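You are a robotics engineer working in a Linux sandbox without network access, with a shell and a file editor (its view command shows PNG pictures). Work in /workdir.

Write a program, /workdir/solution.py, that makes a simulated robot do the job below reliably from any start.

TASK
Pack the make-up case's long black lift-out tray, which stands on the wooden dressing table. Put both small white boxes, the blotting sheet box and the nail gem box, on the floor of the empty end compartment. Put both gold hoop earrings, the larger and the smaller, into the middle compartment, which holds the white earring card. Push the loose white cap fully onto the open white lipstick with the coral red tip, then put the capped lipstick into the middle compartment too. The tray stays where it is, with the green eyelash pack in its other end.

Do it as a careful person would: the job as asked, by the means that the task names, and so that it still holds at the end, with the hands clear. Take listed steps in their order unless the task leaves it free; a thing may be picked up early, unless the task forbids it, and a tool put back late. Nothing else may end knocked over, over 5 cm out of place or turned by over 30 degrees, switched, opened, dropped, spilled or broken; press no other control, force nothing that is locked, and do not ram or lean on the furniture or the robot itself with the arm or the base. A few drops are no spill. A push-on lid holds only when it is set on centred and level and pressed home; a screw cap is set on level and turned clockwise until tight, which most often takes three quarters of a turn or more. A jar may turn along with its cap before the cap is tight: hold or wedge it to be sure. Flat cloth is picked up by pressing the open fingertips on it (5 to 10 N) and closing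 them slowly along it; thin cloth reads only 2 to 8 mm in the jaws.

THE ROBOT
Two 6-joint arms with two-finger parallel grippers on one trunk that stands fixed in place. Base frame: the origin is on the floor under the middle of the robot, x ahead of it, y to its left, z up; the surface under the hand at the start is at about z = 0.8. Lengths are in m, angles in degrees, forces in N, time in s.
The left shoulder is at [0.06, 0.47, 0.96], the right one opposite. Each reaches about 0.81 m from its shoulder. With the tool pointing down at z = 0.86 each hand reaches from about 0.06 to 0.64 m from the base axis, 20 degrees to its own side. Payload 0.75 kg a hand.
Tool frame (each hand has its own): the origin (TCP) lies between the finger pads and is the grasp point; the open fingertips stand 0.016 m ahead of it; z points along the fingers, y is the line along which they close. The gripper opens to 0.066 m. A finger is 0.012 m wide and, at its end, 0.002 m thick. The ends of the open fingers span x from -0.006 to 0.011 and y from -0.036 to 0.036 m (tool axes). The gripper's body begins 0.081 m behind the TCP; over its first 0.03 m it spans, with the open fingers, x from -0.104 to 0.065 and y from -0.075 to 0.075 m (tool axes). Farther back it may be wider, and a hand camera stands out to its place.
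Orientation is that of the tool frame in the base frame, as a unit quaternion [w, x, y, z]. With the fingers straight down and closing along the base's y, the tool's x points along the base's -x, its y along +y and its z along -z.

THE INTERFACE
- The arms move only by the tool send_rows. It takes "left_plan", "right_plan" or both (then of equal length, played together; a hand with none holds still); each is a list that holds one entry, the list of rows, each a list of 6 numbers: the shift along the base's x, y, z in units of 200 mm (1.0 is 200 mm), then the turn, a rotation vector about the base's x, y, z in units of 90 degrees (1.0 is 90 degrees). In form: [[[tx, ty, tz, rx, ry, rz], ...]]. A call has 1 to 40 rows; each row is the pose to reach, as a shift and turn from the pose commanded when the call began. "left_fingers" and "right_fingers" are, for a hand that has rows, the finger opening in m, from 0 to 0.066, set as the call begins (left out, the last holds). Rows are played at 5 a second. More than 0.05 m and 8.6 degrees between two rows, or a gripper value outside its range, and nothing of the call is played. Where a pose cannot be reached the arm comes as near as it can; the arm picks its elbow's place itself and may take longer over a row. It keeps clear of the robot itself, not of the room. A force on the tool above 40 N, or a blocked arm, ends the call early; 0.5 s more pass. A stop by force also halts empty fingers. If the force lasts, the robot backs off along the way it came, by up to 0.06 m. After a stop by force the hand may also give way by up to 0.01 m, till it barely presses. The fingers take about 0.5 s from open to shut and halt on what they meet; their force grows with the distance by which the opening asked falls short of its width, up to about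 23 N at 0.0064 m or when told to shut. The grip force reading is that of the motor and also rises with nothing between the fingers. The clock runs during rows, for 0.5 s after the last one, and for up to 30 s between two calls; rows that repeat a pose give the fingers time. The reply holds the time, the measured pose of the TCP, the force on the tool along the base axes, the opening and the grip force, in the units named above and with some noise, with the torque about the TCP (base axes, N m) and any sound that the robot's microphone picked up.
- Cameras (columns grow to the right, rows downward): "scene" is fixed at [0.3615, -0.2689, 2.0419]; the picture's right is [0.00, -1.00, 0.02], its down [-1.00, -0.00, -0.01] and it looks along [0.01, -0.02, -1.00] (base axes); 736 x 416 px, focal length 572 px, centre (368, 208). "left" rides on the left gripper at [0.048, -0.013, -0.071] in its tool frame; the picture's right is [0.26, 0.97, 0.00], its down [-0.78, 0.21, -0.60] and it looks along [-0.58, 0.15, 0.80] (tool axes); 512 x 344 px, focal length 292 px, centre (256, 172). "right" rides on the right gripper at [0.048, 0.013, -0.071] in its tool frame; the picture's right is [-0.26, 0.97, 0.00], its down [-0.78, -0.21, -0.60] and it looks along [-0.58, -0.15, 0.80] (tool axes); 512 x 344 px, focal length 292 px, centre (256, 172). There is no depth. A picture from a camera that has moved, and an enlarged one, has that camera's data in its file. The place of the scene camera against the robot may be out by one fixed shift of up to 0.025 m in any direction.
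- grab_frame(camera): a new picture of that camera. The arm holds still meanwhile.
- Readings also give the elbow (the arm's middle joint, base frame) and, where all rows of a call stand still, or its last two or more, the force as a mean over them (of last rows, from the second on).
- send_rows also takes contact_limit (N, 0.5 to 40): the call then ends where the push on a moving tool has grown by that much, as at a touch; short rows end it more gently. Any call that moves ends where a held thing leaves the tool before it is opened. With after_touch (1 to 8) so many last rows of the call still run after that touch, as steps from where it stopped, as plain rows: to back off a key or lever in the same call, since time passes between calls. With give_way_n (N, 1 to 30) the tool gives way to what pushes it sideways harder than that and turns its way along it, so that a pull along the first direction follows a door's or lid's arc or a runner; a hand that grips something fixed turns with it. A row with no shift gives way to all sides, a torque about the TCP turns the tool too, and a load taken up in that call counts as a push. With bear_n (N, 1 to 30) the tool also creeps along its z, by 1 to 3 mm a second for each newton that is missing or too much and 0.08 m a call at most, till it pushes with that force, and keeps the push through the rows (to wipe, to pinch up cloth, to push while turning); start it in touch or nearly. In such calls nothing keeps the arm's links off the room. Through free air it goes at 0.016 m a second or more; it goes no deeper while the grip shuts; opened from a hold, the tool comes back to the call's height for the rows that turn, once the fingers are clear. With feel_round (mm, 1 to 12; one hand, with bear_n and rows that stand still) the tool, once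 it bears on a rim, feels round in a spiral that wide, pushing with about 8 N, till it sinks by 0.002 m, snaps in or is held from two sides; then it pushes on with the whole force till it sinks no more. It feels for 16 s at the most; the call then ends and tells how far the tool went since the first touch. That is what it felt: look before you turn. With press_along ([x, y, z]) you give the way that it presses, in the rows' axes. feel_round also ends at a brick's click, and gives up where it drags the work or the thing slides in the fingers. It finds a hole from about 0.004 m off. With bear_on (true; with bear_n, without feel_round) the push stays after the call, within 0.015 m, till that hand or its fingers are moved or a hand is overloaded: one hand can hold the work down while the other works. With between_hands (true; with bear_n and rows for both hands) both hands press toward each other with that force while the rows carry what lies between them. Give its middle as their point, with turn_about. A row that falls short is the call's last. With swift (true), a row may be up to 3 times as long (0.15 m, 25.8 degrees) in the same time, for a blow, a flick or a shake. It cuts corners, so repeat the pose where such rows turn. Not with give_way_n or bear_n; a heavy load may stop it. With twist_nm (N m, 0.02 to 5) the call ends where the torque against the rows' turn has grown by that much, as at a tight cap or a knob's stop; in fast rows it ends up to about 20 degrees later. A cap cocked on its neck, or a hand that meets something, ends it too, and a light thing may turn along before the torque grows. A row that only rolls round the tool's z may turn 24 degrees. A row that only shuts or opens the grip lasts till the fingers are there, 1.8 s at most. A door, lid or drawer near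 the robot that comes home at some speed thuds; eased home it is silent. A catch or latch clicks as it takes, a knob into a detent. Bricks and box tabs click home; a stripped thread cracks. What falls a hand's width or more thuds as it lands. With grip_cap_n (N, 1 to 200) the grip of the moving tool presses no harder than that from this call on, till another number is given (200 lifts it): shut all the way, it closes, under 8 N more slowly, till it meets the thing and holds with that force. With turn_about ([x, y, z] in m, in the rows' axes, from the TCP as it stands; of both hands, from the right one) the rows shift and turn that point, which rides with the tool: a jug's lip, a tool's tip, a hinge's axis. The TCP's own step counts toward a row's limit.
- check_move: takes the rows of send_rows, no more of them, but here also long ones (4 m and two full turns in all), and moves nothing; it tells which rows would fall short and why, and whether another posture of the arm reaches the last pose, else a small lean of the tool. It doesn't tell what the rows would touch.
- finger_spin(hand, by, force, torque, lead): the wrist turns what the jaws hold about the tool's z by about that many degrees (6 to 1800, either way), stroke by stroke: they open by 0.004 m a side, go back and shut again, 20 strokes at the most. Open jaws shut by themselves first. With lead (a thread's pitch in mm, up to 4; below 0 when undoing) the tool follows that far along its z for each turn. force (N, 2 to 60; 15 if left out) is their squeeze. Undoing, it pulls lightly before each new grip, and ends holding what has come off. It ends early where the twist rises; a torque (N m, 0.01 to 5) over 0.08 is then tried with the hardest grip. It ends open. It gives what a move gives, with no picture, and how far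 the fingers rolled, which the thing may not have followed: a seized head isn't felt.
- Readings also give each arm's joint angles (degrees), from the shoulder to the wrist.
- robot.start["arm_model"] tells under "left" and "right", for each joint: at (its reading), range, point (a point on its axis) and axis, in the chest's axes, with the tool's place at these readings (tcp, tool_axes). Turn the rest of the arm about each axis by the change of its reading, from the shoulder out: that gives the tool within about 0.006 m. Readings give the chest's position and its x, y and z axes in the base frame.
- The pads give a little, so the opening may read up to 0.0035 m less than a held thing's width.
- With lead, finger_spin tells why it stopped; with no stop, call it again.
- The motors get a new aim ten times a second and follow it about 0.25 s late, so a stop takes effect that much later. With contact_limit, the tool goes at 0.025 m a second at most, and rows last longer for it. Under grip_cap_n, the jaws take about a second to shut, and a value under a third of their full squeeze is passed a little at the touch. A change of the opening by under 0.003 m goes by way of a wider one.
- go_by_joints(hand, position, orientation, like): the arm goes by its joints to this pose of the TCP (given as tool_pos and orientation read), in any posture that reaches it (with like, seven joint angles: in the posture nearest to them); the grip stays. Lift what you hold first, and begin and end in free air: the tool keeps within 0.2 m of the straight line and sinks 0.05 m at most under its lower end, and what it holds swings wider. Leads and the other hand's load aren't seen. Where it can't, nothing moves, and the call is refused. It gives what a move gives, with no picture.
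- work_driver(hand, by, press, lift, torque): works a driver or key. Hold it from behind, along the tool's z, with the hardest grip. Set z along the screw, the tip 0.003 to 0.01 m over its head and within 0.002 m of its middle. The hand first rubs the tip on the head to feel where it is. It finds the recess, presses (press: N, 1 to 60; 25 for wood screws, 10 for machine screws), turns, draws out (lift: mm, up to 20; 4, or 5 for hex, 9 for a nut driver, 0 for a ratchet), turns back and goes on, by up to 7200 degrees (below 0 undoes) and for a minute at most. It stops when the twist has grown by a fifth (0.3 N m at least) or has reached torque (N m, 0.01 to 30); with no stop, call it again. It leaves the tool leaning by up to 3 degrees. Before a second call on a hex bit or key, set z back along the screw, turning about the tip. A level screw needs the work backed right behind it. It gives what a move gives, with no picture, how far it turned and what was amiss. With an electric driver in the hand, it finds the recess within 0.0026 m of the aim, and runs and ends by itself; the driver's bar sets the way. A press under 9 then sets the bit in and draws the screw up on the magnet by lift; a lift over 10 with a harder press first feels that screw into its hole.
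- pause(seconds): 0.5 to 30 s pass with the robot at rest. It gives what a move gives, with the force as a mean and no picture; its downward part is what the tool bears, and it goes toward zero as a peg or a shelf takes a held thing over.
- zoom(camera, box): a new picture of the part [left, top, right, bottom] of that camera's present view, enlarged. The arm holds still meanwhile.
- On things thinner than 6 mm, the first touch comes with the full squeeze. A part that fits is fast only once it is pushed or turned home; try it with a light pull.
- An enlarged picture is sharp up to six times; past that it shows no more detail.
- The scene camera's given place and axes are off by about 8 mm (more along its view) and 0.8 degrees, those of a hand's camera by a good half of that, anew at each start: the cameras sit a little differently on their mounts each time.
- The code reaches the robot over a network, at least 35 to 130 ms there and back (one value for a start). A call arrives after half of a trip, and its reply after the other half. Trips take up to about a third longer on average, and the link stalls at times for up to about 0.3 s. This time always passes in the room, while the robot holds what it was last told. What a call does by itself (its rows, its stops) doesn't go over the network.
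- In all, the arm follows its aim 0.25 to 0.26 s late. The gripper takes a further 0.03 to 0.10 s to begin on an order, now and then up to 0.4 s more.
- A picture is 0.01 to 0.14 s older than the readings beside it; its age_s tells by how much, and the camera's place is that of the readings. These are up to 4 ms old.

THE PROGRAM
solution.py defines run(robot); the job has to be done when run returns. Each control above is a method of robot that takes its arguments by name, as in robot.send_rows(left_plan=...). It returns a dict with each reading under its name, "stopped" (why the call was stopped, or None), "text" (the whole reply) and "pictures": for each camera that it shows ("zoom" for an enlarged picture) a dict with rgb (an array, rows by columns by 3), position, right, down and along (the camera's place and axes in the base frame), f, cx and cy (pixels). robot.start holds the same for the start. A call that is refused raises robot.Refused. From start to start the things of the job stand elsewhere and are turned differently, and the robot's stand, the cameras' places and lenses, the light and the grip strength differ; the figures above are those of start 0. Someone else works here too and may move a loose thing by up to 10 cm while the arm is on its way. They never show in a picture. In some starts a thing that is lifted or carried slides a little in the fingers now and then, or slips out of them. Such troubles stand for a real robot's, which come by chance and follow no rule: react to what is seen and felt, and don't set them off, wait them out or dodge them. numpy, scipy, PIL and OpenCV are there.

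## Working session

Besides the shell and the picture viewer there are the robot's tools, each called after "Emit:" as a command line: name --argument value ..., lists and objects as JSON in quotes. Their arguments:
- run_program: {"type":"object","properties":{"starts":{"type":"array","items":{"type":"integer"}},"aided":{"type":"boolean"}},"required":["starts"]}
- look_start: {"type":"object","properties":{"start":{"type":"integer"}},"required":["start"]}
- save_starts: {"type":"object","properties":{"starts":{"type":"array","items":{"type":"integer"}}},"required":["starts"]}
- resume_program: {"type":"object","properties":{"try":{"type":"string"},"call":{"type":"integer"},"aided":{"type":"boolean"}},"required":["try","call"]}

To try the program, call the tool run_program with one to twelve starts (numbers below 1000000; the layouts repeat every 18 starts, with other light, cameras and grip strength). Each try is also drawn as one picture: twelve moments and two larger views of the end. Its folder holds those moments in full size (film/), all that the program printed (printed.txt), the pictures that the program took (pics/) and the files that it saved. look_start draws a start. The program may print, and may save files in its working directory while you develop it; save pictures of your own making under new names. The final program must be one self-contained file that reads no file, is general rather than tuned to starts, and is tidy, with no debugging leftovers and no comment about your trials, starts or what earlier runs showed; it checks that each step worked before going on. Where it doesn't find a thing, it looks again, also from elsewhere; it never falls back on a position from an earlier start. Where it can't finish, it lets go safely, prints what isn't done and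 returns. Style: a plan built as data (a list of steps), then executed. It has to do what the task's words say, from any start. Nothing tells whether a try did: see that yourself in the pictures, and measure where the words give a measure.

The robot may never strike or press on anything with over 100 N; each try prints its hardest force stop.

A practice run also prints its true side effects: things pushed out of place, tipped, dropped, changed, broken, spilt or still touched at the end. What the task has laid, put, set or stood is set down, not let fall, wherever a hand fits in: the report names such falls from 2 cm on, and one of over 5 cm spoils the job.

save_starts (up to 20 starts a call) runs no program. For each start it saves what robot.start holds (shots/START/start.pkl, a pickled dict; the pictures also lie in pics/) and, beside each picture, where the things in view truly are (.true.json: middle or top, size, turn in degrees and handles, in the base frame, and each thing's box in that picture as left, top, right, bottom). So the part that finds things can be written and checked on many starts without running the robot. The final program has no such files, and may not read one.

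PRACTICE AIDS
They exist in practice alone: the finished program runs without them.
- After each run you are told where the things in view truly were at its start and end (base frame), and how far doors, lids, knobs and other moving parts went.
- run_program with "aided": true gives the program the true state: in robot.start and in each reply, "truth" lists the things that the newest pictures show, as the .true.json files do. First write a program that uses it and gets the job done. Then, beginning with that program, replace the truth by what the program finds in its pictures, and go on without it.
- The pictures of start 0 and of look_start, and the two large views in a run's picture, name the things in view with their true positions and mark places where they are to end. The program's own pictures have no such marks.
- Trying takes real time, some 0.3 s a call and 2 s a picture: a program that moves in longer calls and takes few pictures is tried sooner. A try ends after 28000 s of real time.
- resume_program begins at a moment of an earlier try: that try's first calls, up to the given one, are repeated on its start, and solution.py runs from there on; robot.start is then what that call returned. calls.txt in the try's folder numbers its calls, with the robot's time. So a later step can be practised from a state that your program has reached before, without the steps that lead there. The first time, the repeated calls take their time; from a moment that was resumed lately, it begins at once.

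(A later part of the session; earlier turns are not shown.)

Emit:
run_program --starts '[2,3,4,5,6,9,10,12,13,15,16,17]' --aided true

```text
start 2: the program ran to its end; ended at 435 s after 297 calls; force stops 0; side effects: none; picture: runs/015_start2/film.png
truly, at the start (base frame, m): blotting sheet box middle [0.294, 0.343, 0.811], turned 87.0 degrees; lift-out tray card compartment top [0.34, 0.146, 0.803], turned -105.0 degrees; nail gem box middle [0.449, 0.287, 0.811], turned -118.0 degrees; hoop earring middle [0.536, -0.309, 0.802], turned 24.0 degrees; hoop earring middle [0.48, 0.169, 0.802], turned -111.0 degrees; lipstick middle [0.457, -0.236, 0.833], turned -107.0 degrees; lipstick cap middle [0.27, -0.2, 0.823], turned -90.0 degrees; false eyelash pack middle [0.28, -0.084, 0.812], turned -103.0 degrees; lift-out tray middle [0.31, 0.031, 0.826], turned -105.0 degrees; earring card middle [0.337, 0.024, 0.803], turned -91.0 degrees; make-up case left latch middle [0.532, -0.034, 1.267], turned to -0.0 degrees (shut 0.0, open 120.0); make-up case plain lid middle [0.672, -0.129, 1.139], turned to -0.0 degrees (shut 0.0, open 92.0); bronzer compact lid middle [0.54, 0.3, 0.813], turned to -0.0 degrees (shut 0.0, open 120.0); bronzer compact middle [0.54, 0.3, 0.804], turned -90.0 degrees; make-up case handle lid middle [0.672, 0.068, 1.14], turned to -0.0 degrees (shut 0.0, open 92.0); make-up case middle [0.672, -0.032, 0.965], turned 0.0 degrees
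truly, at the end (base frame, m): blotting sheet box middle [0.296, 0.15, 0.814], turned 75.0 degrees; lift-out tray card compartment top [0.34, 0.146, 0.803], turned -105.0 degrees; nail gem box middle [0.358, 0.141, 0.814], turned 76.0 degrees; hoop earring middle [0.331, 0.013, 0.805], turned 98.0 degrees; lift-out tray jewellery compartment top [0.31, 0.031, 0.803], turned -105.0 degrees; hoop earring middle [0.335, 0.038, 0.808], turned 7.0 degrees; lipstick middle [0.268, 0.016, 0.836], turned -152.0 degrees; lipstick cap middle [0.268, 0.016, 0.853], turned 16.0 degrees; false eyelash pack middle [0.28, -0.085, 0.812], turned -103.0 degrees; lift-out tray middle [0.31, 0.031, 0.826], turned -105.0 degrees; earring card middle [0.337, 0.023, 0.803], turned -91.0 degrees
truly, parts that move: make-up case left latch turns from 0 (shut) to 120 (open) degrees: -0 at the start, -0 to -0 on the way, -0 at the end; make-up case plain lid turns from 0 (shut) to 92 (open) degrees: -0 at the start, -0 to -0 on the way, -0 at the end; bronzer compact lid turns from 0 (shut) to 120 (open) degrees: -0 at the start, -0 to -0 on the way, -0 at the end; make-up case handle lid turns from 0 (shut) to 92 (open) degrees: -0 at the start, -0 to -0 on the way, -0 at the end
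While trying to push the first box aside: the fingers met something behind the first box.
While trying to push the cap onto the lipstick: the cap isn't in the hand as it was.
The tray is packed.

start 3: the program ran to its end; ended at 445 s after 296 calls; force stops 0; side effects: none; picture: runs/015_start3/film.png
truly, at the start (base frame, m): blotting sheet box middle [0.307, 0.357, 0.811], turned 18.0 degrees; lift-out tray card compartment top [0.331, -0.017, 0.803], turned 74.0 degrees; nail gem box middle [0.445, 0.397, 0.811], turned 150.0 degrees; hoop earring middle [0.633, -0.241, 0.802], turned 17.0 degrees; lift-out tray jewellery compartment top [0.363, 0.098, 0.803], turned 74.0 degrees; hoop earring middle [0.582, 0.266, 0.802], turned -95.0 degrees; lipstick middle [0.407, -0.278, 0.833], turned -69.0 degrees; lift-out tray middle [0.363, 0.098, 0.826], turned 74.0 degrees; earring card middle [0.336, 0.105, 0.803], turned 88.0 degrees; false eyelash pack middle [0.395, 0.213, 0.812], turned 76.0 degrees; lipstick cap middle [0.32, -0.15, 0.823], turned -90.0 degrees; make-up case left latch middle [0.582, 0.016, 1.267], turned to -0.0 degrees (shut 0.0, open 120.0); bronzer compact lid middle [0.59, 0.35, 0.813], turned to -0.0 degrees (shut 0.0, open 120.0); bronzer compact middle [0.59, 0.35, 0.804], turned -90.0 degrees; make-up case handle lid middle [0.722, 0.118, 1.14], turned to -0.0 degrees (shut 0.0, open 92.0); make-up case upper plain-side tray middle [0.722, -0.043, 1.045], slid to 0.0 (shut 0.0, open 0.115)
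truly, at the end (base frame, m): blotting sheet box middle [0.372, -0.024, 0.814], turned -106.0 degrees; lift-out tray card compartment top [0.329, -0.016, 0.803], turned 74.0 degrees; nail gem box middle [0.31, -0.009, 0.814], turned 74.0 degrees; hoop earring middle [0.34, 0.112, 0.805], turned 74.0 degrees; lift-out tray jewellery compartment top [0.362, 0.098, 0.803], turned 74.0 degrees; hoop earring middle [0.362, 0.087, 0.807], turned -136.0 degrees; lipstick middle [0.404, 0.112, 0.836], turned 127.0 degrees; earring card middle [0.335, 0.106, 0.803], turned 88.0 degrees; lift-out tray middle [0.362, 0.098, 0.826], turned 74.0 degrees; lipstick cap middle [0.404, 0.112, 0.853], turned 92.0 degrees; false eyelash pack middle [0.394, 0.213, 0.812], turned 76.0 degrees
truly, parts that move: make-up case left latch turns from 0 (shut) to 120 (open) degrees: -0 at the start, -0 to -0 on the way, -0 at the end; bronzer compact lid turns from 0 (shut) to 120 (open) degrees: -0 at the start, -0 to -0 on the way, -0 at the end; make-up case handle lid turns from 0 (shut) to 92 (open) degrees: -0 at the start, -0 to -0 on the way, -0 at the end; make-up case upper plain-side tray slides from 0 (shut) to 115 (open) mm: 0 at the start, 0 to 0 on the way, 0 at the end; make-up case plain lid turns from 0 (shut) to 92 (open) degrees: -0 at the start, -0 to -0 on the way, -0 at the end
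While trying to put the first box into the end compartment: the first box isn't seen where it was.
While trying to put the capped lipstick into the middle compartment: the hand can't bring the lipstick to its place.
The tray is packed.

start 4: the program ran to its end; ended at 432 s after 283 calls; force stops 0; side effects: none; picture: runs/015_start4/film.png
truly, at the start (base frame, m): blotting sheet box middle [0.255, 0.349, 0.811], turned 119.0 degrees; lift-out tray card compartment top [0.345, 0.058, 0.803], turned -82.0 degrees; nail gem box middle [0.341, 0.223, 0.811], turned 12.0 degrees; hoop earring middle [0.466, -0.424, 0.802], turned 179.0 degrees; lift-out tray jewellery compartment top [0.362, -0.06, 0.803], turned -82.0 degrees; hoop earring middle [0.579, 0.069, 0.802], turned -163.0 degrees; lipstick middle [0.231, -0.251, 0.833], turned 147.0 degrees; false eyelash pack middle [0.379, -0.178, 0.812], turned -80.0 degrees; lift-out tray middle [0.362, -0.06, 0.826], turned -82.0 degrees; lipstick cap middle [0.27, -0.3, 0.823], turned -90.0 degrees; earring card middle [0.39, -0.056, 0.803], turned -68.0 degrees; bronzer compact lid middle [0.54, 0.2, 0.813], turned to -0.0 degrees (shut 0.0, open 120.0); bronzer compact middle [0.54, 0.2, 0.804], turned -90.0 degrees; rinsing bowl middle [0.54, 0.34, 0.828], turned -90.0 degrees; make-up case plain lid middle [0.672, -0.229, 1.139], turned to -0.0 degrees (shut 0.0, open 92.0); brow gel cap middle [0.63, 0.191, 0.808], turned 90.0 degrees
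truly, at the end (base frame, m): blotting sheet box middle [0.323, 0.058, 0.814], turned 99.0 degrees; lift-out tray card compartment top [0.342, 0.058, 0.803], turned -81.0 degrees; nail gem box middle [0.384, 0.067, 0.814], turned -81.0 degrees; hoop earring middle [0.364, -0.07, 0.808], turned -142.0 degrees; lift-out tray jewellery compartment top [0.359, -0.06, 0.803], turned -81.0 degrees; hoop earring middle [0.384, -0.06, 0.805], turned -157.0 degrees; lipstick middle [0.319, -0.039, 0.836], turned 171.0 degrees; lipstick cap middle [0.319, -0.039, 0.853], turned -81.0 degrees; false eyelash pack middle [0.378, -0.177, 0.812], turned -79.0 degrees; lift-out tray middle [0.359, -0.06, 0.826], turned -81.0 degrees; earring card middle [0.388, -0.055, 0.803], turned -67.0 degrees
truly, parts that move: bronzer compact lid turns from 0 (shut) to 120 (open) degrees: -0 at the start, -0 to -0 on the way, -0 at the end; make-up case plain lid turns from 0 (shut) to 92 (open) degrees: -0 at the start, -0 to -0 on the way, -0 at the end; make-up case handle lid turns from 0 (shut) to 92 (open) degrees: -0 at the start, -0 to -0 on the way, -0 at the end; straightener arm turns from 0 (shut) to 7 (open) degrees: -0 at the start, -0 to -0 on the way, -0 at the end; nail lamp 30 second button slides from 0 (shut) to 2 (open) mm: -0 at the start, -0 to -0 on the way, -0 at the end; nail lamp 60 second button slides from 0 (shut) to 2 (open) mm: -0 at the start, -0 to -0 on the way, -0 at the end; straightener switch slides from 0 (shut) to 10 (open) mm: 0 at the start, 0 to 0 on the way, 0 at the end; nail lamp tray slides from 0 (shut) to 115 (open) mm: 0 at the start, 0 to 0 on the way, 0 at the end
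The tray is packed.

start 5: the program ran to its end; ended at 352 s after 242 calls; force stops 0; side effects: none; picture: runs/015_start5/film.png
truly, at the start (base frame, m): blotting sheet box middle [0.306, 0.246, 0.811], turned 115.0 degrees; lift-out tray card compartment top [0.35, 0.019, 0.803], turned -90.0 degrees; nail gem box middle [0.388, 0.141, 0.811], turned 106.0 degrees; hoop earring middle [0.443, -0.516, 0.802], turned -104.0 degrees; lift-out tray jewellery compartment top [0.35, -0.1, 0.803], turned -90.0 degrees; hoop earring middle [0.477, 0.06, 0.802], turned 86.0 degrees; lipstick middle [0.298, -0.389, 0.833], turned 104.0 degrees; lipstick cap middle [0.27, -0.35, 0.823], turned -90.0 degrees; lift-out tray middle [0.35, -0.1, 0.826], turned -90.0 degrees; earring card middle [0.378, -0.1, 0.803], turned -76.0 degrees; false eyelash pack middle [0.35, -0.219, 0.812], turned -88.0 degrees; bronzer compact lid middle [0.54, 0.15, 0.813], turned to -0.0 degrees (shut 0.0, open 120.0); bronzer compact middle [0.54, 0.15, 0.804], turned -90.0 degrees; make-up case left latch middle [0.532, -0.184, 1.267], turned to -0.0 degrees (shut 0.0, open 120.0); make-up case plain lid middle [0.672, -0.279, 1.139], turned to -0.0 degrees (shut 0.0, open 92.0); rinsing bowl middle [0.54, 0.29, 0.828], turned -90.0 degrees
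truly, at the end (base frame, m): blotting sheet box middle [0.392, 0.021, 0.814], turned 90.0 degrees; lift-out tray card compartment top [0.349, 0.019, 0.803], turned -90.0 degrees; nail gem box middle [0.329, 0.019, 0.814], turned 90.0 degrees; hoop earring middle [0.374, -0.112, 0.805], turned -45.0 degrees; lift-out tray jewellery compartment top [0.349, -0.1, 0.803], turned -90.0 degrees; hoop earring middle [0.367, -0.082, 0.808], turned 179.0 degrees; lipstick middle [0.31, -0.127, 0.836], turned 147.0 degrees; lipstick cap middle [0.31, -0.127, 0.853], turned -62.0 degrees; false eyelash pack middle [0.35, -0.219, 0.812], turned -88.0 degrees; lift-out tray middle [0.349, -0.1, 0.826], turned -90.0 degrees; earring card middle [0.377, -0.1, 0.803], turned -76.0 degrees
truly, parts that move: bronzer compact lid turns from 0 (shut) to 120 (open) degrees: -0 at the start, -0 to -0 on the way, -0 at the end; make-up case left latch turns from 0 (shut) to 120 (open) degrees: -0 at the start, -0 to -0 on the way, -0 at the end; make-up case plain lid turns from 0 (shut) to 92 (open) degrees: -0 at the start, -0 to -0 on the way, -0 at the end; make-up case handle lid turns from 0 (shut) to 92 (open) degrees: -0 at the start, -0 to -0 on the way, -0 at the end
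The tray is packed.

start 6: the program ran to its end; ended at 492 s after 339 calls; force stops 0; side effects: none; picture: runs/015_start6/film.png
truly, at the start (base frame, m): blotting sheet box middle [0.32, 0.193, 0.811], turned -85.0 degrees; lift-out tray card compartment top [0.297, -0.166, 0.803], turned 76.0 degrees; nail gem box middle [0.389, 0.304, 0.811], turned 1.0 degrees; hoop earring middle [0.572, -0.403, 0.802], turned -89.0 degrees; lift-out tray jewellery compartment top [0.326, -0.05, 0.803], turned 76.0 degrees; hoop earring middle [0.525, 0.088, 0.802], turned 171.0 degrees; lipstick middle [0.408, -0.293, 0.833], turned 37.0 degrees; lipstick cap middle [0.27, -0.3, 0.823], turned -90.0 degrees; false eyelash pack middle [0.355, 0.065, 0.812], turned 78.0 degrees; lift-out tray middle [0.326, -0.05, 0.826], turned 76.0 degrees; earring card middle [0.299, -0.043, 0.803], turned 90.0 degrees; make-up case left latch middle [0.532, -0.134, 1.267], turned to -0.0 degrees (shut 0.0, open 120.0); make-up case plain lid middle [0.672, -0.229, 1.139], turned to -0.0 degrees (shut 0.0, open 92.0); bronzer compact lid middle [0.54, 0.2, 0.813], turned to -0.0 degrees (shut 0.0, open 120.0); bronzer compact middle [0.54, 0.2, 0.804], turned -90.0 degrees; make-up case handle lid middle [0.672, -0.032, 1.14], turned to -0.0 degrees (shut 0.0, open 92.0)
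truly, at the end (base frame, m): blotting sheet box middle [0.34, -0.178, 0.814], turned -104.0 degrees; lift-out tray card compartment top [0.298, -0.166, 0.803], turned 76.0 degrees; nail gem box middle [0.281, -0.164, 0.814], turned -104.0 degrees; hoop earring middle [0.307, -0.036, 0.808], turned -28.0 degrees; lift-out tray jewellery compartment top [0.326, -0.05, 0.803], turned 76.0 degrees; hoop earring middle [0.304, -0.062, 0.805], turned 136.0 degrees; lipstick middle [0.359, -0.089, 0.836], turned -22.0 degrees; lipstick cap middle [0.359, -0.089, 0.853], turned -40.0 degrees; earring card middle [0.299, -0.044, 0.803], turned 90.0 degrees; lift-out tray middle [0.326, -0.05, 0.826], turned 76.0 degrees; false eyelash pack middle [0.355, 0.065, 0.812], turned 78.0 degrees
truly, parts that move: make-up case left latch turns from 0 (shut) to 120 (open) degrees: -0 at the start, -0 to -0 on the way, -0 at the end; make-up case plain lid turns from 0 (shut) to 92 (open) degrees: -0 at the start, -0 to -0 on the way, -0 at the end; bronzer compact lid turns from 0 (shut) to 120 (open) degrees: -0 at the start, -0 to -0 on the way, -0 at the end; make-up case handle lid turns from 0 (shut) to 92 (open) degrees: -0 at the start, -0 to -0 on the way, -0 at the end; make-up case handle turns from 0 (shut) to 88 (open) degrees: 0 at the start, 0 to 0 on the way, 0 at the end
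The tray is packed.

start 9: the program ran to its end; ended at 428 s after 301 calls; force stops 0; side effects: none; picture: runs/015_start9/film.png
truly, at the start (base frame, m): blotting sheet box middle [0.321, 0.243, 0.811], turned 178.0 degrees; lift-out tray card compartment top [0.317, -0.161, 0.803], turned 89.0 degrees; nail gem box middle [0.342, 0.356, 0.811], turned 153.0 degrees; hoop earring middle [0.439, -0.336, 0.802], turned 64.0 degrees; lift-out tray jewellery compartment top [0.318, -0.042, 0.803], turned 89.0 degrees; hoop earring middle [0.435, 0.195, 0.802], turned -106.0 degrees; lipstick middle [0.348, -0.366, 0.833], turned 14.0 degrees; false eyelash pack middle [0.319, 0.077, 0.812], turned 91.0 degrees; lift-out tray middle [0.318, -0.042, 0.826], turned 89.0 degrees; earring card middle [0.29, -0.042, 0.803], turned 103.0 degrees; lipstick cap middle [0.27, -0.25, 0.823], turned -90.0 degrees; make-up case left latch middle [0.532, -0.084, 1.267], turned to -0.0 degrees (shut 0.0, open 120.0); make-up case handle lid middle [0.672, 0.018, 1.14], turned to -0.0 degrees (shut 0.0, open 92.0); bronzer compact lid middle [0.54, 0.25, 0.813], turned to -0.0 degrees (shut 0.0, open 120.0); bronzer compact middle [0.54, 0.25, 0.804], turned -90.0 degrees; make-up case upper plain-side tray middle [0.672, -0.143, 1.045], slid to 0.0 (shut 0.0, open 0.115)
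truly, at the end (base frame, m): blotting sheet box middle [0.359, -0.158, 0.814], turned 89.0 degrees; lift-out tray card compartment top [0.316, -0.161, 0.803], turned 89.0 degrees; nail gem box middle [0.296, -0.159, 0.814], turned 89.0 degrees; hoop earring middle [0.293, -0.027, 0.805], turned 106.0 degrees; lift-out tray jewellery compartment top [0.318, -0.042, 0.803], turned 89.0 degrees; hoop earring middle [0.294, -0.051, 0.808], turned -91.0 degrees; lipstick middle [0.355, -0.065, 0.836], turned 44.0 degrees; earring card middle [0.29, -0.042, 0.803], turned 103.0 degrees; false eyelash pack middle [0.319, 0.077, 0.812], turned 91.0 degrees; lipstick cap middle [0.355, -0.065, 0.853], turned -105.0 degrees; lift-out tray middle [0.318, -0.042, 0.826], turned 89.0 degrees
truly, parts that move: make-up case left latch turns from 0 (shut) to 120 (open) degrees: -0 at the start, -0 to -0 on the way, -0 at the end; make-up case handle lid turns from 0 (shut) to 92 (open) degrees: -0 at the start, -0 to -0 on the way, -0 at the end; bronzer compact lid turns from 0 (shut) to 120 (open) degrees: -0 at the start, -0 to -0 on the way, -0 at the end; make-up case upper plain-side tray slides from 0 (shut) to 115 (open) mm: 0 at the start, 0 to 0 on the way, 0 at the end; make-up case plain lid turns from 0 (shut) to 92 (open) degrees: -0 at the start, -0 to -0 on the way, -0 at the end
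The tray is packed.

start 10: the program ran to its end; ended at 697 s after 422 calls; force stops 0; side effects: lipstick/cap on the floor; picture: runs/015_start10/film.png
truly, at the start (base frame, m): blotting sheet box middle [0.33, 0.244, 0.811], turned 31.0 degrees; lift-out tray card compartment top [0.36, 0.038, 0.803], turned -109.0 degrees; nail gem box middle [0.445, 0.191, 0.811], turned -100.0 degrees; hoop earring middle [0.507, -0.386, 0.802], turned -41.0 degrees; lift-out tray jewellery compartment top [0.321, -0.075, 0.803], turned -109.0 degrees; hoop earring middle [0.528, 0.091, 0.802], turned 47.0 degrees; lipstick middle [0.447, -0.303, 0.833], turned -148.0 degrees; lift-out tray middle [0.321, -0.075, 0.826], turned -109.0 degrees; earring card middle [0.347, -0.084, 0.803], turned -95.0 degrees; make-up case left latch middle [0.532, -0.134, 1.267], turned to -0.0 degrees (shut 0.0, open 120.0); bronzer compact lid middle [0.54, 0.2, 0.813], turned to -0.0 degrees (shut 0.0, open 120.0); lipstick cap middle [0.27, -0.3, 0.823], turned -90.0 degrees; false eyelash pack middle [0.282, -0.188, 0.812], turned -107.0 degrees; bronzer compact middle [0.54, 0.2, 0.804], turned -90.0 degrees; make-up case handle lid middle [0.672, -0.032, 1.14], turned to -0.0 degrees (shut 0.0, open 92.0); brow gel cap middle [0.63, 0.191, 0.808], turned 90.0 degrees
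truly, at the end (base frame, m): blotting sheet box middle [0.399, 0.021, 0.814], turned -109.0 degrees; lift-out tray card compartment top [0.359, 0.038, 0.803], turned -109.0 degrees; nail gem box middle [0.341, 0.045, 0.814], turned -109.0 degrees; hoop earring middle [0.342, -0.092, 0.808], turned 85.0 degrees; lift-out tray jewellery compartment top [0.32, -0.075, 0.803], turned -109.0 degrees; hoop earring middle [0.349, -0.068, 0.805], turned 56.0 degrees; lipstick middle [0.447, -0.303, 0.833], turned -148.0 degrees; false eyelash pack middle [0.282, -0.187, 0.812], turned -107.0 degrees; lift-out tray middle [0.32, -0.075, 0.826], turned -109.0 degrees; earring card middle [0.348, -0.085, 0.803], turned -95.0 degrees
truly, parts that move: make-up case left latch turns from 0 (shut) to 120 (open) degrees: -0 at the start, -0 to -0 on the way, -0 at the end; bronzer compact lid turns from 0 (shut) to 120 (open) degrees: -0 at the start, -0 to -0 on the way, -0 at the end; make-up case handle lid turns from 0 (shut) to 92 (open) degrees: -0 at the start, -0 to -0 on the way, -0 at the end; make-up case plain lid turns from 0 (shut) to 92 (open) degrees: -0 at the start, -0 to -0 on the way, -0 at the end; make-up case upper plain-side tray slides from 0 (shut) to 115 (open) mm: 0 at the start, 0 to 0 on the way, 0 at the end; brush holder flap turns from 0 (shut) to 145 (open) degrees: 140.4 at the start, 140.4 to 140.4 on the way, 140.4 at the end; straightener arm turns from 0 (shut) to 7 (open) degrees: -0 at the start, -0 to -0 on the way, -0 at the end; straightener switch slides from 0 (shut) to 10 (open) mm: 0 at the start, 0 to 0 on the way, 0 at the end
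While trying to push the cap onto the lipstick: the lipstick can't be found.
While trying to push the cap onto the lipstick: the cap can't be found.
While trying to push the cap onto the lipstick: the cap isn't seen where it was.
While trying to push the cap onto the lipstick: the cap can't be found.
Not done: push the cap onto the lipstick; put the capped lipstick into the middle compartment

start 12: the program ran to its end; ended at 401 s after 264 calls; force stops 0; side effects: none; picture: runs/015_start12/film.png
truly, at the start (base frame, m): blotting sheet box middle [0.372, 0.252, 0.811], turned -60.0 degrees; lift-out tray card compartment top [0.375, 0.031, 0.803], turned -94.0 degrees; nail gem box middle [0.479, 0.189, 0.811], turned 33.0 degrees; hoop earring middle [0.645, -0.345, 0.802], turned -28.0 degrees; lift-out tray jewellery compartment top [0.367, -0.088, 0.803], turned -94.0 degrees; hoop earring middle [0.527, 0.074, 0.802], turned -61.0 degrees; lipstick middle [0.315, -0.385, 0.833], turned -59.0 degrees; lift-out tray middle [0.367, -0.088, 0.826], turned -94.0 degrees; lipstick cap middle [0.32, -0.3, 0.823], turned -90.0 degrees; earring card middle [0.395, -0.09, 0.803], turned -80.0 degrees; false eyelash pack middle [0.359, -0.207, 0.812], turned -92.0 degrees; make-up case left latch middle [0.582, -0.134, 1.267], turned to -0.0 degrees (shut 0.0, open 120.0); bronzer compact lid middle [0.59, 0.2, 0.813], turned to -0.0 degrees (shut 0.0, open 120.0); bronzer compact middle [0.59, 0.2, 0.804], turned -90.0 degrees; make-up case handle lid middle [0.722, -0.032, 1.14], turned to -0.0 degrees (shut 0.0, open 92.0); brow gel cap middle [0.68, 0.191, 0.808], turned 90.0 degrees
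truly, at the end (base frame, m): blotting sheet box middle [0.416, 0.029, 0.814], turned -93.0 degrees; lift-out tray card compartment top [0.373, 0.031, 0.803], turned -93.0 degrees; nail gem box middle [0.353, 0.037, 0.814], turned -94.0 degrees; hoop earring middle [0.394, -0.08, 0.805], turned -48.0 degrees; lift-out tray jewellery compartment top [0.366, -0.087, 0.803], turned -93.0 degrees; hoop earring middle [0.367, -0.065, 0.807], turned -50.0 degrees; lipstick middle [0.326, -0.107, 0.836], turned -33.0 degrees; lipstick cap middle [0.326, -0.107, 0.853], turned -94.0 degrees; false eyelash pack middle [0.359, -0.206, 0.812], turned -91.0 degrees; lift-out tray middle [0.366, -0.087, 0.826], turned -93.0 degrees; earring card middle [0.394, -0.09, 0.803], turned -79.0 degrees
truly, parts that move: make-up case left latch turns from 0 (shut) to 120 (open) degrees: -0 at the start, -0 to -0 on the way, -0 at the end; bronzer compact lid turns from 0 (shut) to 120 (open) degrees: -0 at the start, -0 to -0 on the way, -0 at the end; make-up case handle lid turns from 0 (shut) to 92 (open) degrees: -0 at the start, -0 to -0 on the way, -0 at the end; make-up case plain lid turns from 0 (shut) to 92 (open) degrees: -0 at the start, -0 to -0 on the way, -0 at the end; make-up case upper plain-side tray slides from 0 (shut) to 115 (open) mm: 0 at the start, 0 to 0 on the way, 0 at the end
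While trying to put the first hoop into the middle compartment: stopped in row 8 (right hand): the held thing left the tool; the commanded pose is now the measured one.
The tray is packed.

start 13: the program ran to its end; ended at 373 s after 250 calls; force stops 0; side effects: none; picture: runs/015_start13/film.png
truly, at the start (base frame, m): blotting sheet box middle [0.319, 0.188, 0.811], turned -11.0 degrees; lift-out tray card compartment top [0.35, 0.039, 0.803], turned -91.0 degrees; nail gem box middle [0.427, 0.18, 0.811], turned -178.0 degrees; hoop earring middle [0.614, -0.471, 0.802], turned -24.0 degrees; lift-out tray jewellery compartment top [0.347, -0.08, 0.803], turned -91.0 degrees; hoop earring middle [0.498, 0.017, 0.802], turned -12.0 degrees; lipstick middle [0.35, -0.501, 0.833], turned 129.0 degrees; lift-out tray middle [0.347, -0.08, 0.826], turned -91.0 degrees; earring card middle [0.375, -0.081, 0.803], turned -77.0 degrees; lipstick cap middle [0.32, -0.35, 0.823], turned -90.0 degrees; false eyelash pack middle [0.344, -0.199, 0.812], turned -89.0 degrees; make-up case left latch middle [0.582, -0.184, 1.267], turned to -0.0 degrees (shut 0.0, open 120.0); make-up case plain lid middle [0.722, -0.279, 1.139], turned to -0.0 degrees (shut 0.0, open 92.0); bronzer compact lid middle [0.59, 0.15, 0.813], turned to -0.0 degrees (shut 0.0, open 120.0); bronzer compact middle [0.59, 0.15, 0.804], turned -90.0 degrees
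truly, at the end (base frame, m): blotting sheet box middle [0.393, 0.039, 0.814], turned -91.0 degrees; lift-out tray card compartment top [0.349, 0.039, 0.803], turned -91.0 degrees; nail gem box middle [0.33, 0.038, 0.814], turned 89.0 degrees; hoop earring middle [0.372, -0.094, 0.808], turned 13.0 degrees; lift-out tray jewellery compartment top [0.347, -0.08, 0.803], turned -91.0 degrees; hoop earring middle [0.37, -0.068, 0.805], turned 28.0 degrees; lipstick middle [0.318, -0.103, 0.836], turned -173.0 degrees; lipstick cap middle [0.318, -0.103, 0.853], turned -64.0 degrees; false eyelash pack middle [0.344, -0.199, 0.812], turned -89.0 degrees; lift-out tray middle [0.347, -0.08, 0.826], turned -91.0 degrees; earring card middle [0.375, -0.081, 0.803], turned -77.0 degrees
truly, parts that move: make-up case left latch turns from 0 (shut) to 120 (open) degrees: -0 at the start, -0 to -0 on the way, -0 at the end; make-up case plain lid turns from 0 (shut) to 92 (open) degrees: -0 at the start, -0 to -0 on the way, -0 at the end; bronzer compact lid turns from 0 (shut) to 120 (open) degrees: -0 at the start, -0 to -0 on the way, -0 at the end; make-up case handle lid turns from 0 (shut) to 92 (open) degrees: -0 at the start, -0 to -0 on the way, -0 at the end
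The tray is packed.

start 15: the program ran to its end; ended at 394 s after 251 calls; force stops 0; side effects: none; picture: runs/015_start15/film.png
truly, at the start (base frame, m): blotting sheet box middle [0.259, 0.327, 0.811], turned -45.0 degrees; lift-out tray card compartment top [0.346, 0.155, 0.803], turned -103.0 degrees; nail gem box middle [0.419, 0.297, 0.811], turned -25.0 degrees; hoop earring middle [0.548, -0.359, 0.802], turned 146.0 degrees; lift-out tray jewellery compartment top [0.319, 0.039, 0.803], turned -103.0 degrees; hoop earring middle [0.564, 0.066, 0.802], turned -104.0 degrees; lipstick middle [0.326, -0.383, 0.833], turned 0.0 degrees; lift-out tray middle [0.319, 0.039, 0.826], turned -103.0 degrees; make-up case left latch middle [0.532, -0.134, 1.267], turned to -0.0 degrees (shut 0.0, open 120.0); earring card middle [0.346, 0.033, 0.803], turned -89.0 degrees; false eyelash pack middle [0.292, -0.077, 0.812], turned -101.0 degrees; make-up case upper plain-side tray middle [0.672, -0.193, 1.045], slid to 0.0 (shut 0.0, open 0.115); make-up case plain lid middle [0.672, -0.229, 1.139], turned to -0.0 degrees (shut 0.0, open 92.0); make-up case handle lid middle [0.672, -0.032, 1.14], turned to -0.0 degrees (shut 0.0, open 92.0); make-up case middle [0.672, -0.132, 0.965], turned 0.0 degrees; bronzer compact lid middle [0.54, 0.2, 0.813], turned to -0.0 degrees (shut 0.0, open 120.0)
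truly, at the end (base frame, m): blotting sheet box middle [0.386, 0.144, 0.814], turned -103.0 degrees; lift-out tray card compartment top [0.344, 0.156, 0.803], turned -103.0 degrees; nail gem box middle [0.325, 0.161, 0.814], turned -103.0 degrees; hoop earring middle [0.341, 0.018, 0.807], turned -6.0 degrees; lift-out tray jewellery compartment top [0.318, 0.04, 0.803], turned -103.0 degrees; hoop earring middle [0.345, 0.046, 0.805], turned 32.0 degrees; lipstick middle [0.277, 0.026, 0.836], turned -12.0 degrees; lipstick cap middle [0.277, 0.026, 0.853], turned -132.0 degrees; false eyelash pack middle [0.292, -0.076, 0.812], turned -101.0 degrees; lift-out tray middle [0.318, 0.04, 0.826], turned -103.0 degrees; earring card middle [0.345, 0.033, 0.803], turned -89.0 degrees
truly, parts that move: make-up case left latch turns from 0 (shut) to 120 (open) degrees: -0 at the start, -0 to -0 on the way, -0 at the end; make-up case upper plain-side tray slides from 0 (shut) to 115 (open) mm: 0 at the start, 0 to 0 on the way, 0 at the end; make-up case plain lid turns from 0 (shut) to 92 (open) degrees: -0 at the start, -0 to -0 on the way, -0 at the end; make-up case handle lid turns from 0 (shut) to 92 (open) degrees: -0 at the start, -0 to -0 on the way, -0 at the end; bronzer compact lid turns from 0 (shut) to 120 (open) degrees: -0 at the start, -0 to -0 on the way, -0 at the end; make-up case handle turns from 0 (shut) to 88 (open) degrees: 0 at the start, 0 to 0 on the way, 0 at the end; straightener arm turns from 0 (shut) to 7 (open) degrees: -0 at the start, -0 to -0 on the way, -0 at the end
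The tray is packed.

start 16: the program ran to its end; ended at 599 s after 456 calls; force stops 4, the hardest at 40 N; side effects: none; picture: runs/015_start16/film.png
truly, at the start (base frame, m): blotting sheet box middle [0.347, 0.307, 0.811], turned -38.0 degrees; lift-out tray card compartment top [0.275, -0.186, 0.803], turned 91.0 degrees; nail gem box middle [0.36, 0.175, 0.811], turned -76.0 degrees; hoop earring middle [0.345, -0.318, 0.802], turned -78.0 degrees; lift-out tray jewellery compartment top [0.273, -0.067, 0.803], turned 91.0 degrees; hoop earring middle [0.452, 0.209, 0.802], turned 162.0 degrees; lipstick middle [0.401, -0.244, 0.833], turned 24.0 degrees; false eyelash pack middle [0.271, 0.052, 0.812], turned 93.0 degrees; lipstick cap middle [0.27, -0.3, 0.823], turned -90.0 degrees; lift-out tray middle [0.273, -0.067, 0.826], turned 91.0 degrees; earring card middle [0.245, -0.068, 0.803], turned 105.0 degrees; make-up case left latch middle [0.532, -0.134, 1.267], turned to -0.0 degrees (shut 0.0, open 120.0); make-up case plain lid middle [0.672, -0.229, 1.139], turned to -0.0 degrees (shut 0.0, open 92.0); bronzer compact lid middle [0.54, 0.2, 0.813], turned to -0.0 degrees (shut 0.0, open 120.0); bronzer compact middle [0.54, 0.2, 0.804], turned -90.0 degrees; make-up case handle lid middle [0.672, -0.032, 1.14], turned to -0.0 degrees (shut 0.0, open 92.0)
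truly, at the end (base frame, m): blotting sheet box middle [0.251, -0.184, 0.814], turned -89.0 degrees; lift-out tray card compartment top [0.272, -0.186, 0.803], turned 91.0 degrees; nail gem box middle [0.317, -0.187, 0.814], turned -89.0 degrees; hoop earring middle [0.25, -0.054, 0.808], turned -14.0 degrees; lift-out tray jewellery compartment top [0.271, -0.067, 0.803], turned 91.0 degrees; hoop earring middle [0.249, -0.079, 0.805], turned -163.0 degrees; lipstick middle [0.311, -0.089, 0.836], turned -95.0 degrees; lipstick cap middle [0.311, -0.089, 0.853], turned -74.0 degrees; earring card middle [0.243, -0.068, 0.803], turned 105.0 degrees; lift-out tray middle [0.271, -0.067, 0.826], turned 91.0 degrees; false eyelash pack middle [0.27, 0.052, 0.812], turned 93.0 degrees
truly, parts that move: make-up case left latch turns from 0 (shut) to 120 (open) degrees: -0 at the start, -0 to -0 on the way, -0 at the end; make-up case plain lid turns from 0 (shut) to 92 (open) degrees: -0 at the start, -0 to -0 on the way, -0 at the end; bronzer compact lid turns from 0 (shut) to 120 (open) degrees: -0 at the start, -0 to -0 on the way, -0 at the end; make-up case handle lid turns from 0 (shut) to 92 (open) degrees: -0 at the start, -0 to -0 on the way, -0 at the end
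While trying to put the second hoop into the middle compartment: the fingers missed the second hoop.
While trying to put the second hoop into the middle compartment: the fingers missed the second hoop.
While trying to put the second hoop into the middle compartment: the fingers missed the second hoop.
While trying to push the cap onto the lipstick: the cap isn't in the hand as it was.
While trying to push the cap onto the lipstick: the cap isn't in the hand as it was.
While trying to push the cap onto the lipstick: the cap isn't in the hand as it was.
The tray is packed.

start 17: the program ran to its end; ended at 510 s after 324 calls; force stops 0; side effects: none; picture: runs/015_start17/film.png
truly, at the start (base frame, m): blotting sheet box middle [0.258, 0.141, 0.811], turned -180.0 degrees; lift-out tray card compartment top [0.358, -0.024, 0.803], turned -91.0 degrees; nail gem box middle [0.384, 0.14, 0.811], turned -16.0 degrees; hoop earring middle [0.492, -0.526, 0.802], turned -76.0 degrees; lift-out tray jewellery compartment top [0.356, -0.143, 0.803], turned -91.0 degrees; hoop earring middle [0.513, 0.022, 0.802], turned -126.0 degrees; lipstick middle [0.309, -0.39, 0.833], turned -76.0 degrees; lift-out tray middle [0.356, -0.143, 0.826], turned -91.0 degrees; lipstick cap middle [0.27, -0.35, 0.823], turned -90.0 degrees; earring card middle [0.384, -0.143, 0.803], turned -77.0 degrees; eyeshadow palette lid middle [0.606, -0.242, 1.052], turned to -0.0 degrees (shut 0.0, open 120.0); make-up case left latch middle [0.532, -0.184, 1.267], turned to -0.0 degrees (shut 0.0, open 120.0); false eyelash pack middle [0.354, -0.262, 0.812], turned -89.0 degrees; bronzer compact lid middle [0.54, 0.15, 0.813], turned to -0.0 degrees (shut 0.0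, open 120.0); bronzer compact middle [0.54, 0.15, 0.804], turned -90.0 degrees; make-up case plain lid middle [0.672, -0.279, 1.139], turned to -0.0 degrees (shut 0.0, open 92.0)
truly, at the end (base frame, m): blotting sheet box middle [0.332, -0.025, 0.814], turned 90.0 degrees; lift-out tray card compartment top [0.352, -0.023, 0.803], turned -90.0 degrees; nail gem box middle [0.396, -0.024, 0.814], turned -90.0 degrees; hoop earring middle [0.379, -0.157, 0.808], turned -16.0 degrees; lift-out tray jewellery compartment top [0.351, -0.142, 0.803], turned -90.0 degrees; hoop earring middle [0.35, -0.155, 0.805], turned -105.0 degrees; lipstick middle [0.318, -0.121, 0.836], turned -31.0 degrees; lipstick cap middle [0.318, -0.121, 0.853], turned -75.0 degrees; lift-out tray middle [0.351, -0.142, 0.826], turned -90.0 degrees; false eyelash pack middle [0.35, -0.262, 0.812], turned -89.0 degrees; earring card middle [0.38, -0.143, 0.803], turned -76.0 degrees
truly, parts that move: eyeshadow palette lid turns from 0 (shut) to 120 (open) degrees: -0 at the start, -0 to -0 on the way, -0 at the end; make-up case left latch turns from 0 (shut) to 120 (open) degrees: -0 at the start, -0 to -0 on the way, -0 at the end; bronzer compact lid turns from 0 (shut) to 120 (open) degrees: -0 at the start, -0 to -0 on the way, -0 at the end; make-up case plain lid turns from 0 (shut) to 92 (open) degrees: -0 at the start, -0 to -0 on the way, -0 at the end; make-up case handle lid turns from 0 (shut) to 92 (open) degrees: -0 at the start, -0 to -0 on the way, -0 at the end
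While trying to put the first box into the end compartment: the first box isn't seen where it was.
The tray is packed.
```

```bash
cd /workdir/runs; cp -r ../dev ../dev_bak2; sed -n '/=== STEP push the cap/,$p' 015_start10/debug.txt | cut -c1-200 | grep -v 'sightings.*\[\]' | head -40
```

```text
[197 301] === STEP push the cap onto the lipstick
[197 301] search lipstick
[199 303]   sightings lipstick right [('1.04/1.00', 450.0, -303.0, 800.0), ('1.02/1.00', 449.0, -303.0, 800.0), ('0.31/1.00', 432.0, -306.0, 802.0), ('0.18/0.60', 496.0, -272.0, 801.0)]
[199 303]   obs right lipstick OK 1.01/1.00 moved [-0.  0.  0.] at [ 449.5 -303.4  800. ] err [ 2.5 -0.4  0.5] tyaw -148.0 yaw -0.0
[199 303] search cap
[201 305]   sightings cap right [('0.97/1.00', 272.0, -300.0, 800.0), ('0.40/0.32', 331.0, -255.0, 799.0), ('0.19/1.00', 407.0, -312.0, 800.0), ('0.18/1.00', 261.0, -306.0, 798.0)]
[201 305]   obs right cap OK 0.96/1.00 moved [ 0.1 -0.  -0. ] at [ 272.5 -299.8  800. ] err [2.5 0.2 0.3] tyaw -90.0 yaw 0.0
[201 305]   choose cap ('right', 'lean 25', array([ 47.74,  27.39, 107.87, -12.08,  67.71, -20.39]))
[201 305] pick_up cap 
[203 308]   obs right cap OK 1.00/1.00 moved [-0.5  0.2  0.2] at [ 271.5 -300.2  800. ] err [ 1.5 -0.2  0.3] tyaw -90.0 yaw 0.0
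[205 310]   obs right cap OK 0.93/1.00 moved [-0.2  0.2 -0. ] at [ 270.6 -300.5  800. ] err [ 0.6 -0.5  0.3] tyaw -90.0 yaw 0.0
[206 311]     fingers 0.045 -> 0.045 z 864.3
[210 316]     lower [-0.1 -0.  -0.7] [ 0.4  0.2 -0.5] z 823.3 F [1.7, 3.1, 5.9]
[211 317]     fingers 0 -> 0.0201 z 823.1
[215 326]   obs right lipstick NO 0.00/0.00 moved [-0.  0.  0.] at [ 447.9 -303.6  800. ] err [ 0.9 -0.6  0.5] tyaw -148.0 yaw -0.0
[215 326] search lipstick
[217 330]   sightings lipstick right [('0.14/1.00', 489.0, -247.0, 801.0), ('0.12/1.00', 453.0, -248.0, 801.0), ('0.06/1.00', 431.0, -241.0, 800.0), ('0.00/0.00', 520.0, -248.0, 800.0)]
[219 336]   sightings lipstick right [('0.03/1.00', 355.0, -319.0, 801.0), ('0.02/1.00', 338.0, -312.0, 800.0), ('0.00/0.00', 490.0, -224.0, 800.0), ('0.00/0.00', 486.0, -210.0, 800.0)]
[219 336] survey
[225 341]   sightings lipstick scene [('0.78/1.00', 449.0, -304.0, 803.0), ('0.43/1.00', 363.0, -52.0, 800.0), ('0.38/0.88', 335.0, -113.0, 800.0), ('0.34/1.00', 345.0, -50.0, 800.0)]
[227 347]   sightings lipstick right [('0.35/0.49', 478.0, -247.0, 800.0), ('0.18/0.90', 316.0, -231.0, 800.0), ('0.13/0.83', 346.0, -246.0, 800.0), ('0.10/0.98', 340.0, -263.0, 799.0)]
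[229 352]   sightings lipstick right [('0.43/1.00', 316.0, -88.0, 803.0), ('0.38/0.78', 343.0, -43.0, 803.0), ('0.18/1.00', 310.0, -174.0, 803.0), ('0.15/0.84', 317.0, -152.0, 803.0)]
[231 354]   sightings lipstick right [('0.39/0.78', 385.0, -257.0, 805.0), ('0.18/1.00', 299.0, -55.0, 803.0), ('0.12/0.49', 360.0, -235.0, 804.0), ('0.06/0.82', 396.0, -39.0, 803.0)]
[234 361]   sightings lipstick right [('0.11/1.00', 548.0, -282.0, 801.0), ('0.11/0.99', 512.0, -280.0, 800.0), ('0.07/1.00', 526.0, -289.0, 800.0), ('0.00/0.00', 484.0, -234.0, 800.0)]
[236 364]   sightings lipstick right [('0.00/0.00', 490.0, -202.0, 800.0), ('0.00/0.00', 530.0, -190.0, 800.0), ('0.00/0.00', 508.0, -190.0, 800.0), ('0.00/0.00', 500.0, -264.0, 800.0)]
[238 368]   sightings lipstick right [('0.00/1.00', 644.0, -540.0, 800.0), ('0.00/1.00', 612.0, -540.0, 800.0), ('0.00/1.00', 590.0, -542.0, 800.0), ('0.00/1.00', 626.0, -540.0, 800.0)]
[240 370]   sightings lipstick right [('0.07/0.58', 680.0, -611.0, 800.0), ('0.05/1.00', 760.0, -608.0, 802.0), ('0.03/1.00', 542.0, -610.0, 800.0), ('0.02/0.99', 555.0, -613.0, 800.0)]
[242 376]   sightings lipstick right [('0.00/0.00', 618.0, -80.0, 800.0), ('0.00/0.00', 630.0, -84.0, 800.0), ('0.00/0.00', 588.0, -34.0, 800.0), ('0.00/0.00', 612.0, -34.0, 800.0)]
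[244 380]   sightings lipstick right [('0.56/1.00', 506.0, -613.0, 800.0), ('0.29/0.88', 489.0, -631.0, 800.0), ('0.23/1.00', 486.0, -593.0, 800.0), ('0.13/1.00', 506.0, -596.0, 800.0)]
[246 383]   sightings lipstick right [('0.20/1.00', 681.0, -858.0, 801.0), ('0.14/1.00', 677.0, -837.0, 801.0), ('0.06/1.00', 549.0, -676.0, 801.0), ('0.02/0.96', 513.0, -677.0, 800.0)]
[248 385]   sightings lipstick right [('0.22/1.00', 511.0, -901.0, 799.0), ('0.21/1.00', 492.0, -890.0, 800.0), ('0.19/1.00', 513.0, -918.0, 798.0), ('0.05/1.00', 494.0, -946.0, 800.0)]
[250 390]   sightings lipstick right [('0.22/1.00', 477.0, -242.0, 800.0), ('0.03/1.00', 463.0, -229.0, 800.0), ('0.00/1.00', 466.0, -214.0, 800.0), ('0.00/0.91', 466.0, -196.0, 800.0)]
[252 393]   sightings lipstick right [('0.30/1.00', 329.0, -779.0, 800.0), ('0.22/0.80', 254.0, -743.0, 801.0), ('0.19/1.00', 330.0, -769.0, 800.0), ('0.19/1.00', 266.0, -780.0, 799.0)]
[254 397]   sightings lipstick right [('0.41/0.85', 415.0, -324.0, 803.0), ('0.33/0.82', 423.0, -319.0, 800.0), ('0.05/0.50', 308.0, -550.0, 800.0), ('0.04/1.00', 427.0, -279.0, 800.0)]
[256 401]   sightings lipstick right [('0.20/1.00', 468.0, -831.0, 800.0), ('0.17/0.77', 484.0, -802.0, 800.0), ('0.12/1.00', 690.0, -934.0, 803.0), ('0.11/0.80', 461.0, -797.0, 802.0)]
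[257 405] STOP stopped in row 15 (right hand): the held thing left the tool; the commanded pose is now the measured one
[257 405] SOUND heard: thud
[258 407] SOUND heard: thud
[259 407]   sightings lipstick right [('0.22/1.00', 471.0, -574.0, 800.0), ('0.22/1.00', 416.0, -566.0, 800.0), ('0.19/1.00', 414.0, -555.0, 800.0), ('0.13/1.00', 432.0, -548.0, 800.0)]
[261 409]   sightings lipstick right [('0.44/1.00', 431.0, -304.0, 800.0), ('0.44/1.00', 423.0, -306.0, 802.0), ('0.06/1.00', 191.0, -510.0, 799.0), ('0.00/1.00', 188.0, -460.0, 800.0)]
```

```bash
cd /workdir/runs; sed -n '/=== STEP put the second hoop/,$p' 015_start16/debug.txt | grep -E 'NO|held|press|SOUND|lower|fingers 0 |choose|STOP|obs.*hoop' | cut -c1-180 | head -40
```

```text
[246 327]   obs right second hoop OK 1.02/1.00 moved [2.4 1.  0. ] at [ 338.6 -319.3  800. ] err [-6.4 -1.3 -1.3] tyaw -78.0 yaw -0.0
[246 327]   choose second hoop ('right', 'lean 0', array([ 23.54,  21.57, 118.12,  -0.  ,  40.31,  23.54]))
[248 330]   obs right second hoop OK 1.00/0.83 moved [ 0.3 -0.2  0.1] at [ 338.8 -319.5  800. ] err [-6.2 -1.5 -1.3] tyaw -78.0 yaw -0.0
[250 332]   obs right second hoop OK 1.21/0.89 moved [ 0.2 -0.1  0.1] at [ 339.  -319.7  800. ] err [-6.  -1.7 -1.3] tyaw -78.0 yaw -0.0
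[254 337]     lower [ 0.1 -0.7  5. ] [-0.1 -0.   0.2] z 802.0 F [-2.6, -2.6, 23.9]
[255 338] STOP stopped in row 1 (right hand): the force on the tool passed its limit at 40 N (the readings are from after the stop); the commanded pose is now the measured one
[255 338]     fingers 0 -> 0.0148 z 802.1
[260 344]   obs right second hoop OK 1.04/1.00 moved [2.3 0.4 0. ] at [ 337.8 -319.2  800. ] err [-5.2 -2.2 -1.3] tyaw -74.0 yaw -0.0
[260 344]   choose second hoop ('right', 'lean 0', array([ 23.62,  21.47, 118.28,  -0.  ,  40.25,  23.62]))
[262 347]   obs right second hoop OK 1.02/0.83 moved [-0.   0.1  0. ] at [ 337.8 -319.1  800. ] err [-5.2 -2.1 -1.3] tyaw -74.0 yaw -0.0
[264 348]   obs right second hoop OK 1.17/0.87 moved [ 0.  -0.   0.1] at [ 337.8 -319.2  800. ] err [-5.2 -2.2 -1.3] tyaw -74.0 yaw -0.0
[268 353]     lower [-0.3  0.4  4.7] [ 0.2 -0.   0. ] z 801.7 F [-0.6, 0.0, 25.5]
[269 354] STOP stopped in row 1 (right hand): the force on the tool passed its limit at 40 N (the readings are from after the stop); the commanded pose is now the measured one
[269 354]     fingers 0 -> 0.0118 z 801.9
[274 360]   obs right second hoop OK 1.02/1.00 moved [2.4 0.5 0. ] at [ 337.9 -321.   800. ] err [-6.1 -2.  -1.3] tyaw -75.0 yaw -0.0
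[274 360]   choose second hoop ('right', 'lean 0', array([ 23.29,  21.39, 118.4 ,  -0.  ,  40.2 ,  23.29]))
[276 362]   obs right second hoop OK 1.05/0.82 moved [-0.1  0.1  0.1] at [ 337.9 -320.9  800. ] err [-6.1 -1.9 -1.3] tyaw -75.0 yaw -0.0
[278 364]   obs right second hoop OK 1.14/0.86 moved [ 0.1 -0.   0.1] at [ 337.9 -321.   800. ] err [-6.1 -2.  -1.3] tyaw -75.0 yaw -0.0
[282 369]     lower [-0.4  0.7  4.5] [-0. -0.  0.] z 801.5 F [-0.1, 2.2, 21.6]
[283 370] STOP stopped in row 1 (right hand): the force on the tool passed its limit at 40 N (the readings are from after the stop); the commanded pose is now the measured one
[283 370]     fingers 0 -> 0.0166 z 801.7
[288 376]   obs right second hoop OK 0.99/1.00 moved [2.2 0.4 0. ] at [ 337.9 -320.8  800. ] err [-6.1 -1.8 -1.3] tyaw -75.0 yaw -0.0
[288 376]   choose second hoop ('right', 'lean 0', array([ 23.33,  21.4 , 118.39,  -0.  ,  40.21,  23.33]))
[290 378]   obs right second hoop OK 1.03/0.83 moved [ 0.1 -0.1  0. ] at [ 338. -321.  800.] err [-6.  -2.  -1.3] tyaw -75.0 yaw -0.0
[292 380]   obs right second hoop OK 1.17/0.85 moved [-0.   0.   0.1] at [ 338. -321.  800.] err [-6.  -2.  -1.3] tyaw -75.0 yaw -0.0
[296 385]     lower [0.5 0.5 4.3] [ 0.3 -0.2 -0.3] z 801.3 F [-1.9, 1.2, 24.3]
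[297 386] STOP stopped in row 1 (right hand): the force on the tool passed its limit at 40 N (the readings are from after the stop); the commanded pose is now the measured one
[297 386]     fingers 0 -> 0.003 z 801.9
[299 388]   held second hoop 1.21/0.61 slid [ 1.2 -0.8 -4.5] [ 0.5  0.8 -0. ] open 0.0033 | nominal err [-4.6 -2.  -0.9] tyaw -75.0 yaw -0.3 tilt 0 vs 1
[301 392]   held second hoop 1.12/0.62 slid [ 0.9 -0.5 -3.4] [-0.8  1.  -0.4] open 0.0033 | nominal err [-3.9 -1.6 -2.2] tyaw -14.0 yaw 60.3 tilt 0 vs 0
[308 400]     lower [-0.2  0.3 -0.1] [0.2 0.  0.2] z 808.8 F [2.0, 3.7, 6.6]
[313 406]   obs right second hoop OK 1.13/1.00 moved [1.3 1.7 0. ] at [245.7 -54.9 803. ] err [-4.3 -0.9 -4.3] tyaw -14.0 yaw 0.0
[317 411]   choose cap ('right', 'lean 15', array([ 40.49,  21.43, 113.82,  -1.35,  59.71,  -3.67]))
[326 421]     lower [-0.3 -0.5 -0.5] [-0.1  0.1  0.1] z 823.5 F [2.3, 0.9, 6.2]
[327 422]     fingers 0 -> 0.02 z 823.1
[331 428]   held cap 0.75/0.43 slid [ 0.2 -0.1 -0.5] [-0.   0.5 -0. ] open 0.02 | nominal err [-5.4 -2.2 -0.1] tyaw 45.0 yaw -179.9 tilt 1 vs 1
[339 442]     lower [-0.3 -0.8  0.3] [ 0.  -0.1  0.4] z 823.3 F [2.8, 1.1, 9.1]
[346 451]   choose cap ('right', 'lean 15', array([ 40.37,  21.37, 113.91,  -1.39,  59.68,  -3.77]))
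[355 460]     lower [-0.1 -0.2  0.3] [-0.3  0.   0.2] z 824.3 F [3.2, 1.7, 7.2]
[356 461]     fingers 0 -> 0.02 z 823.4
```

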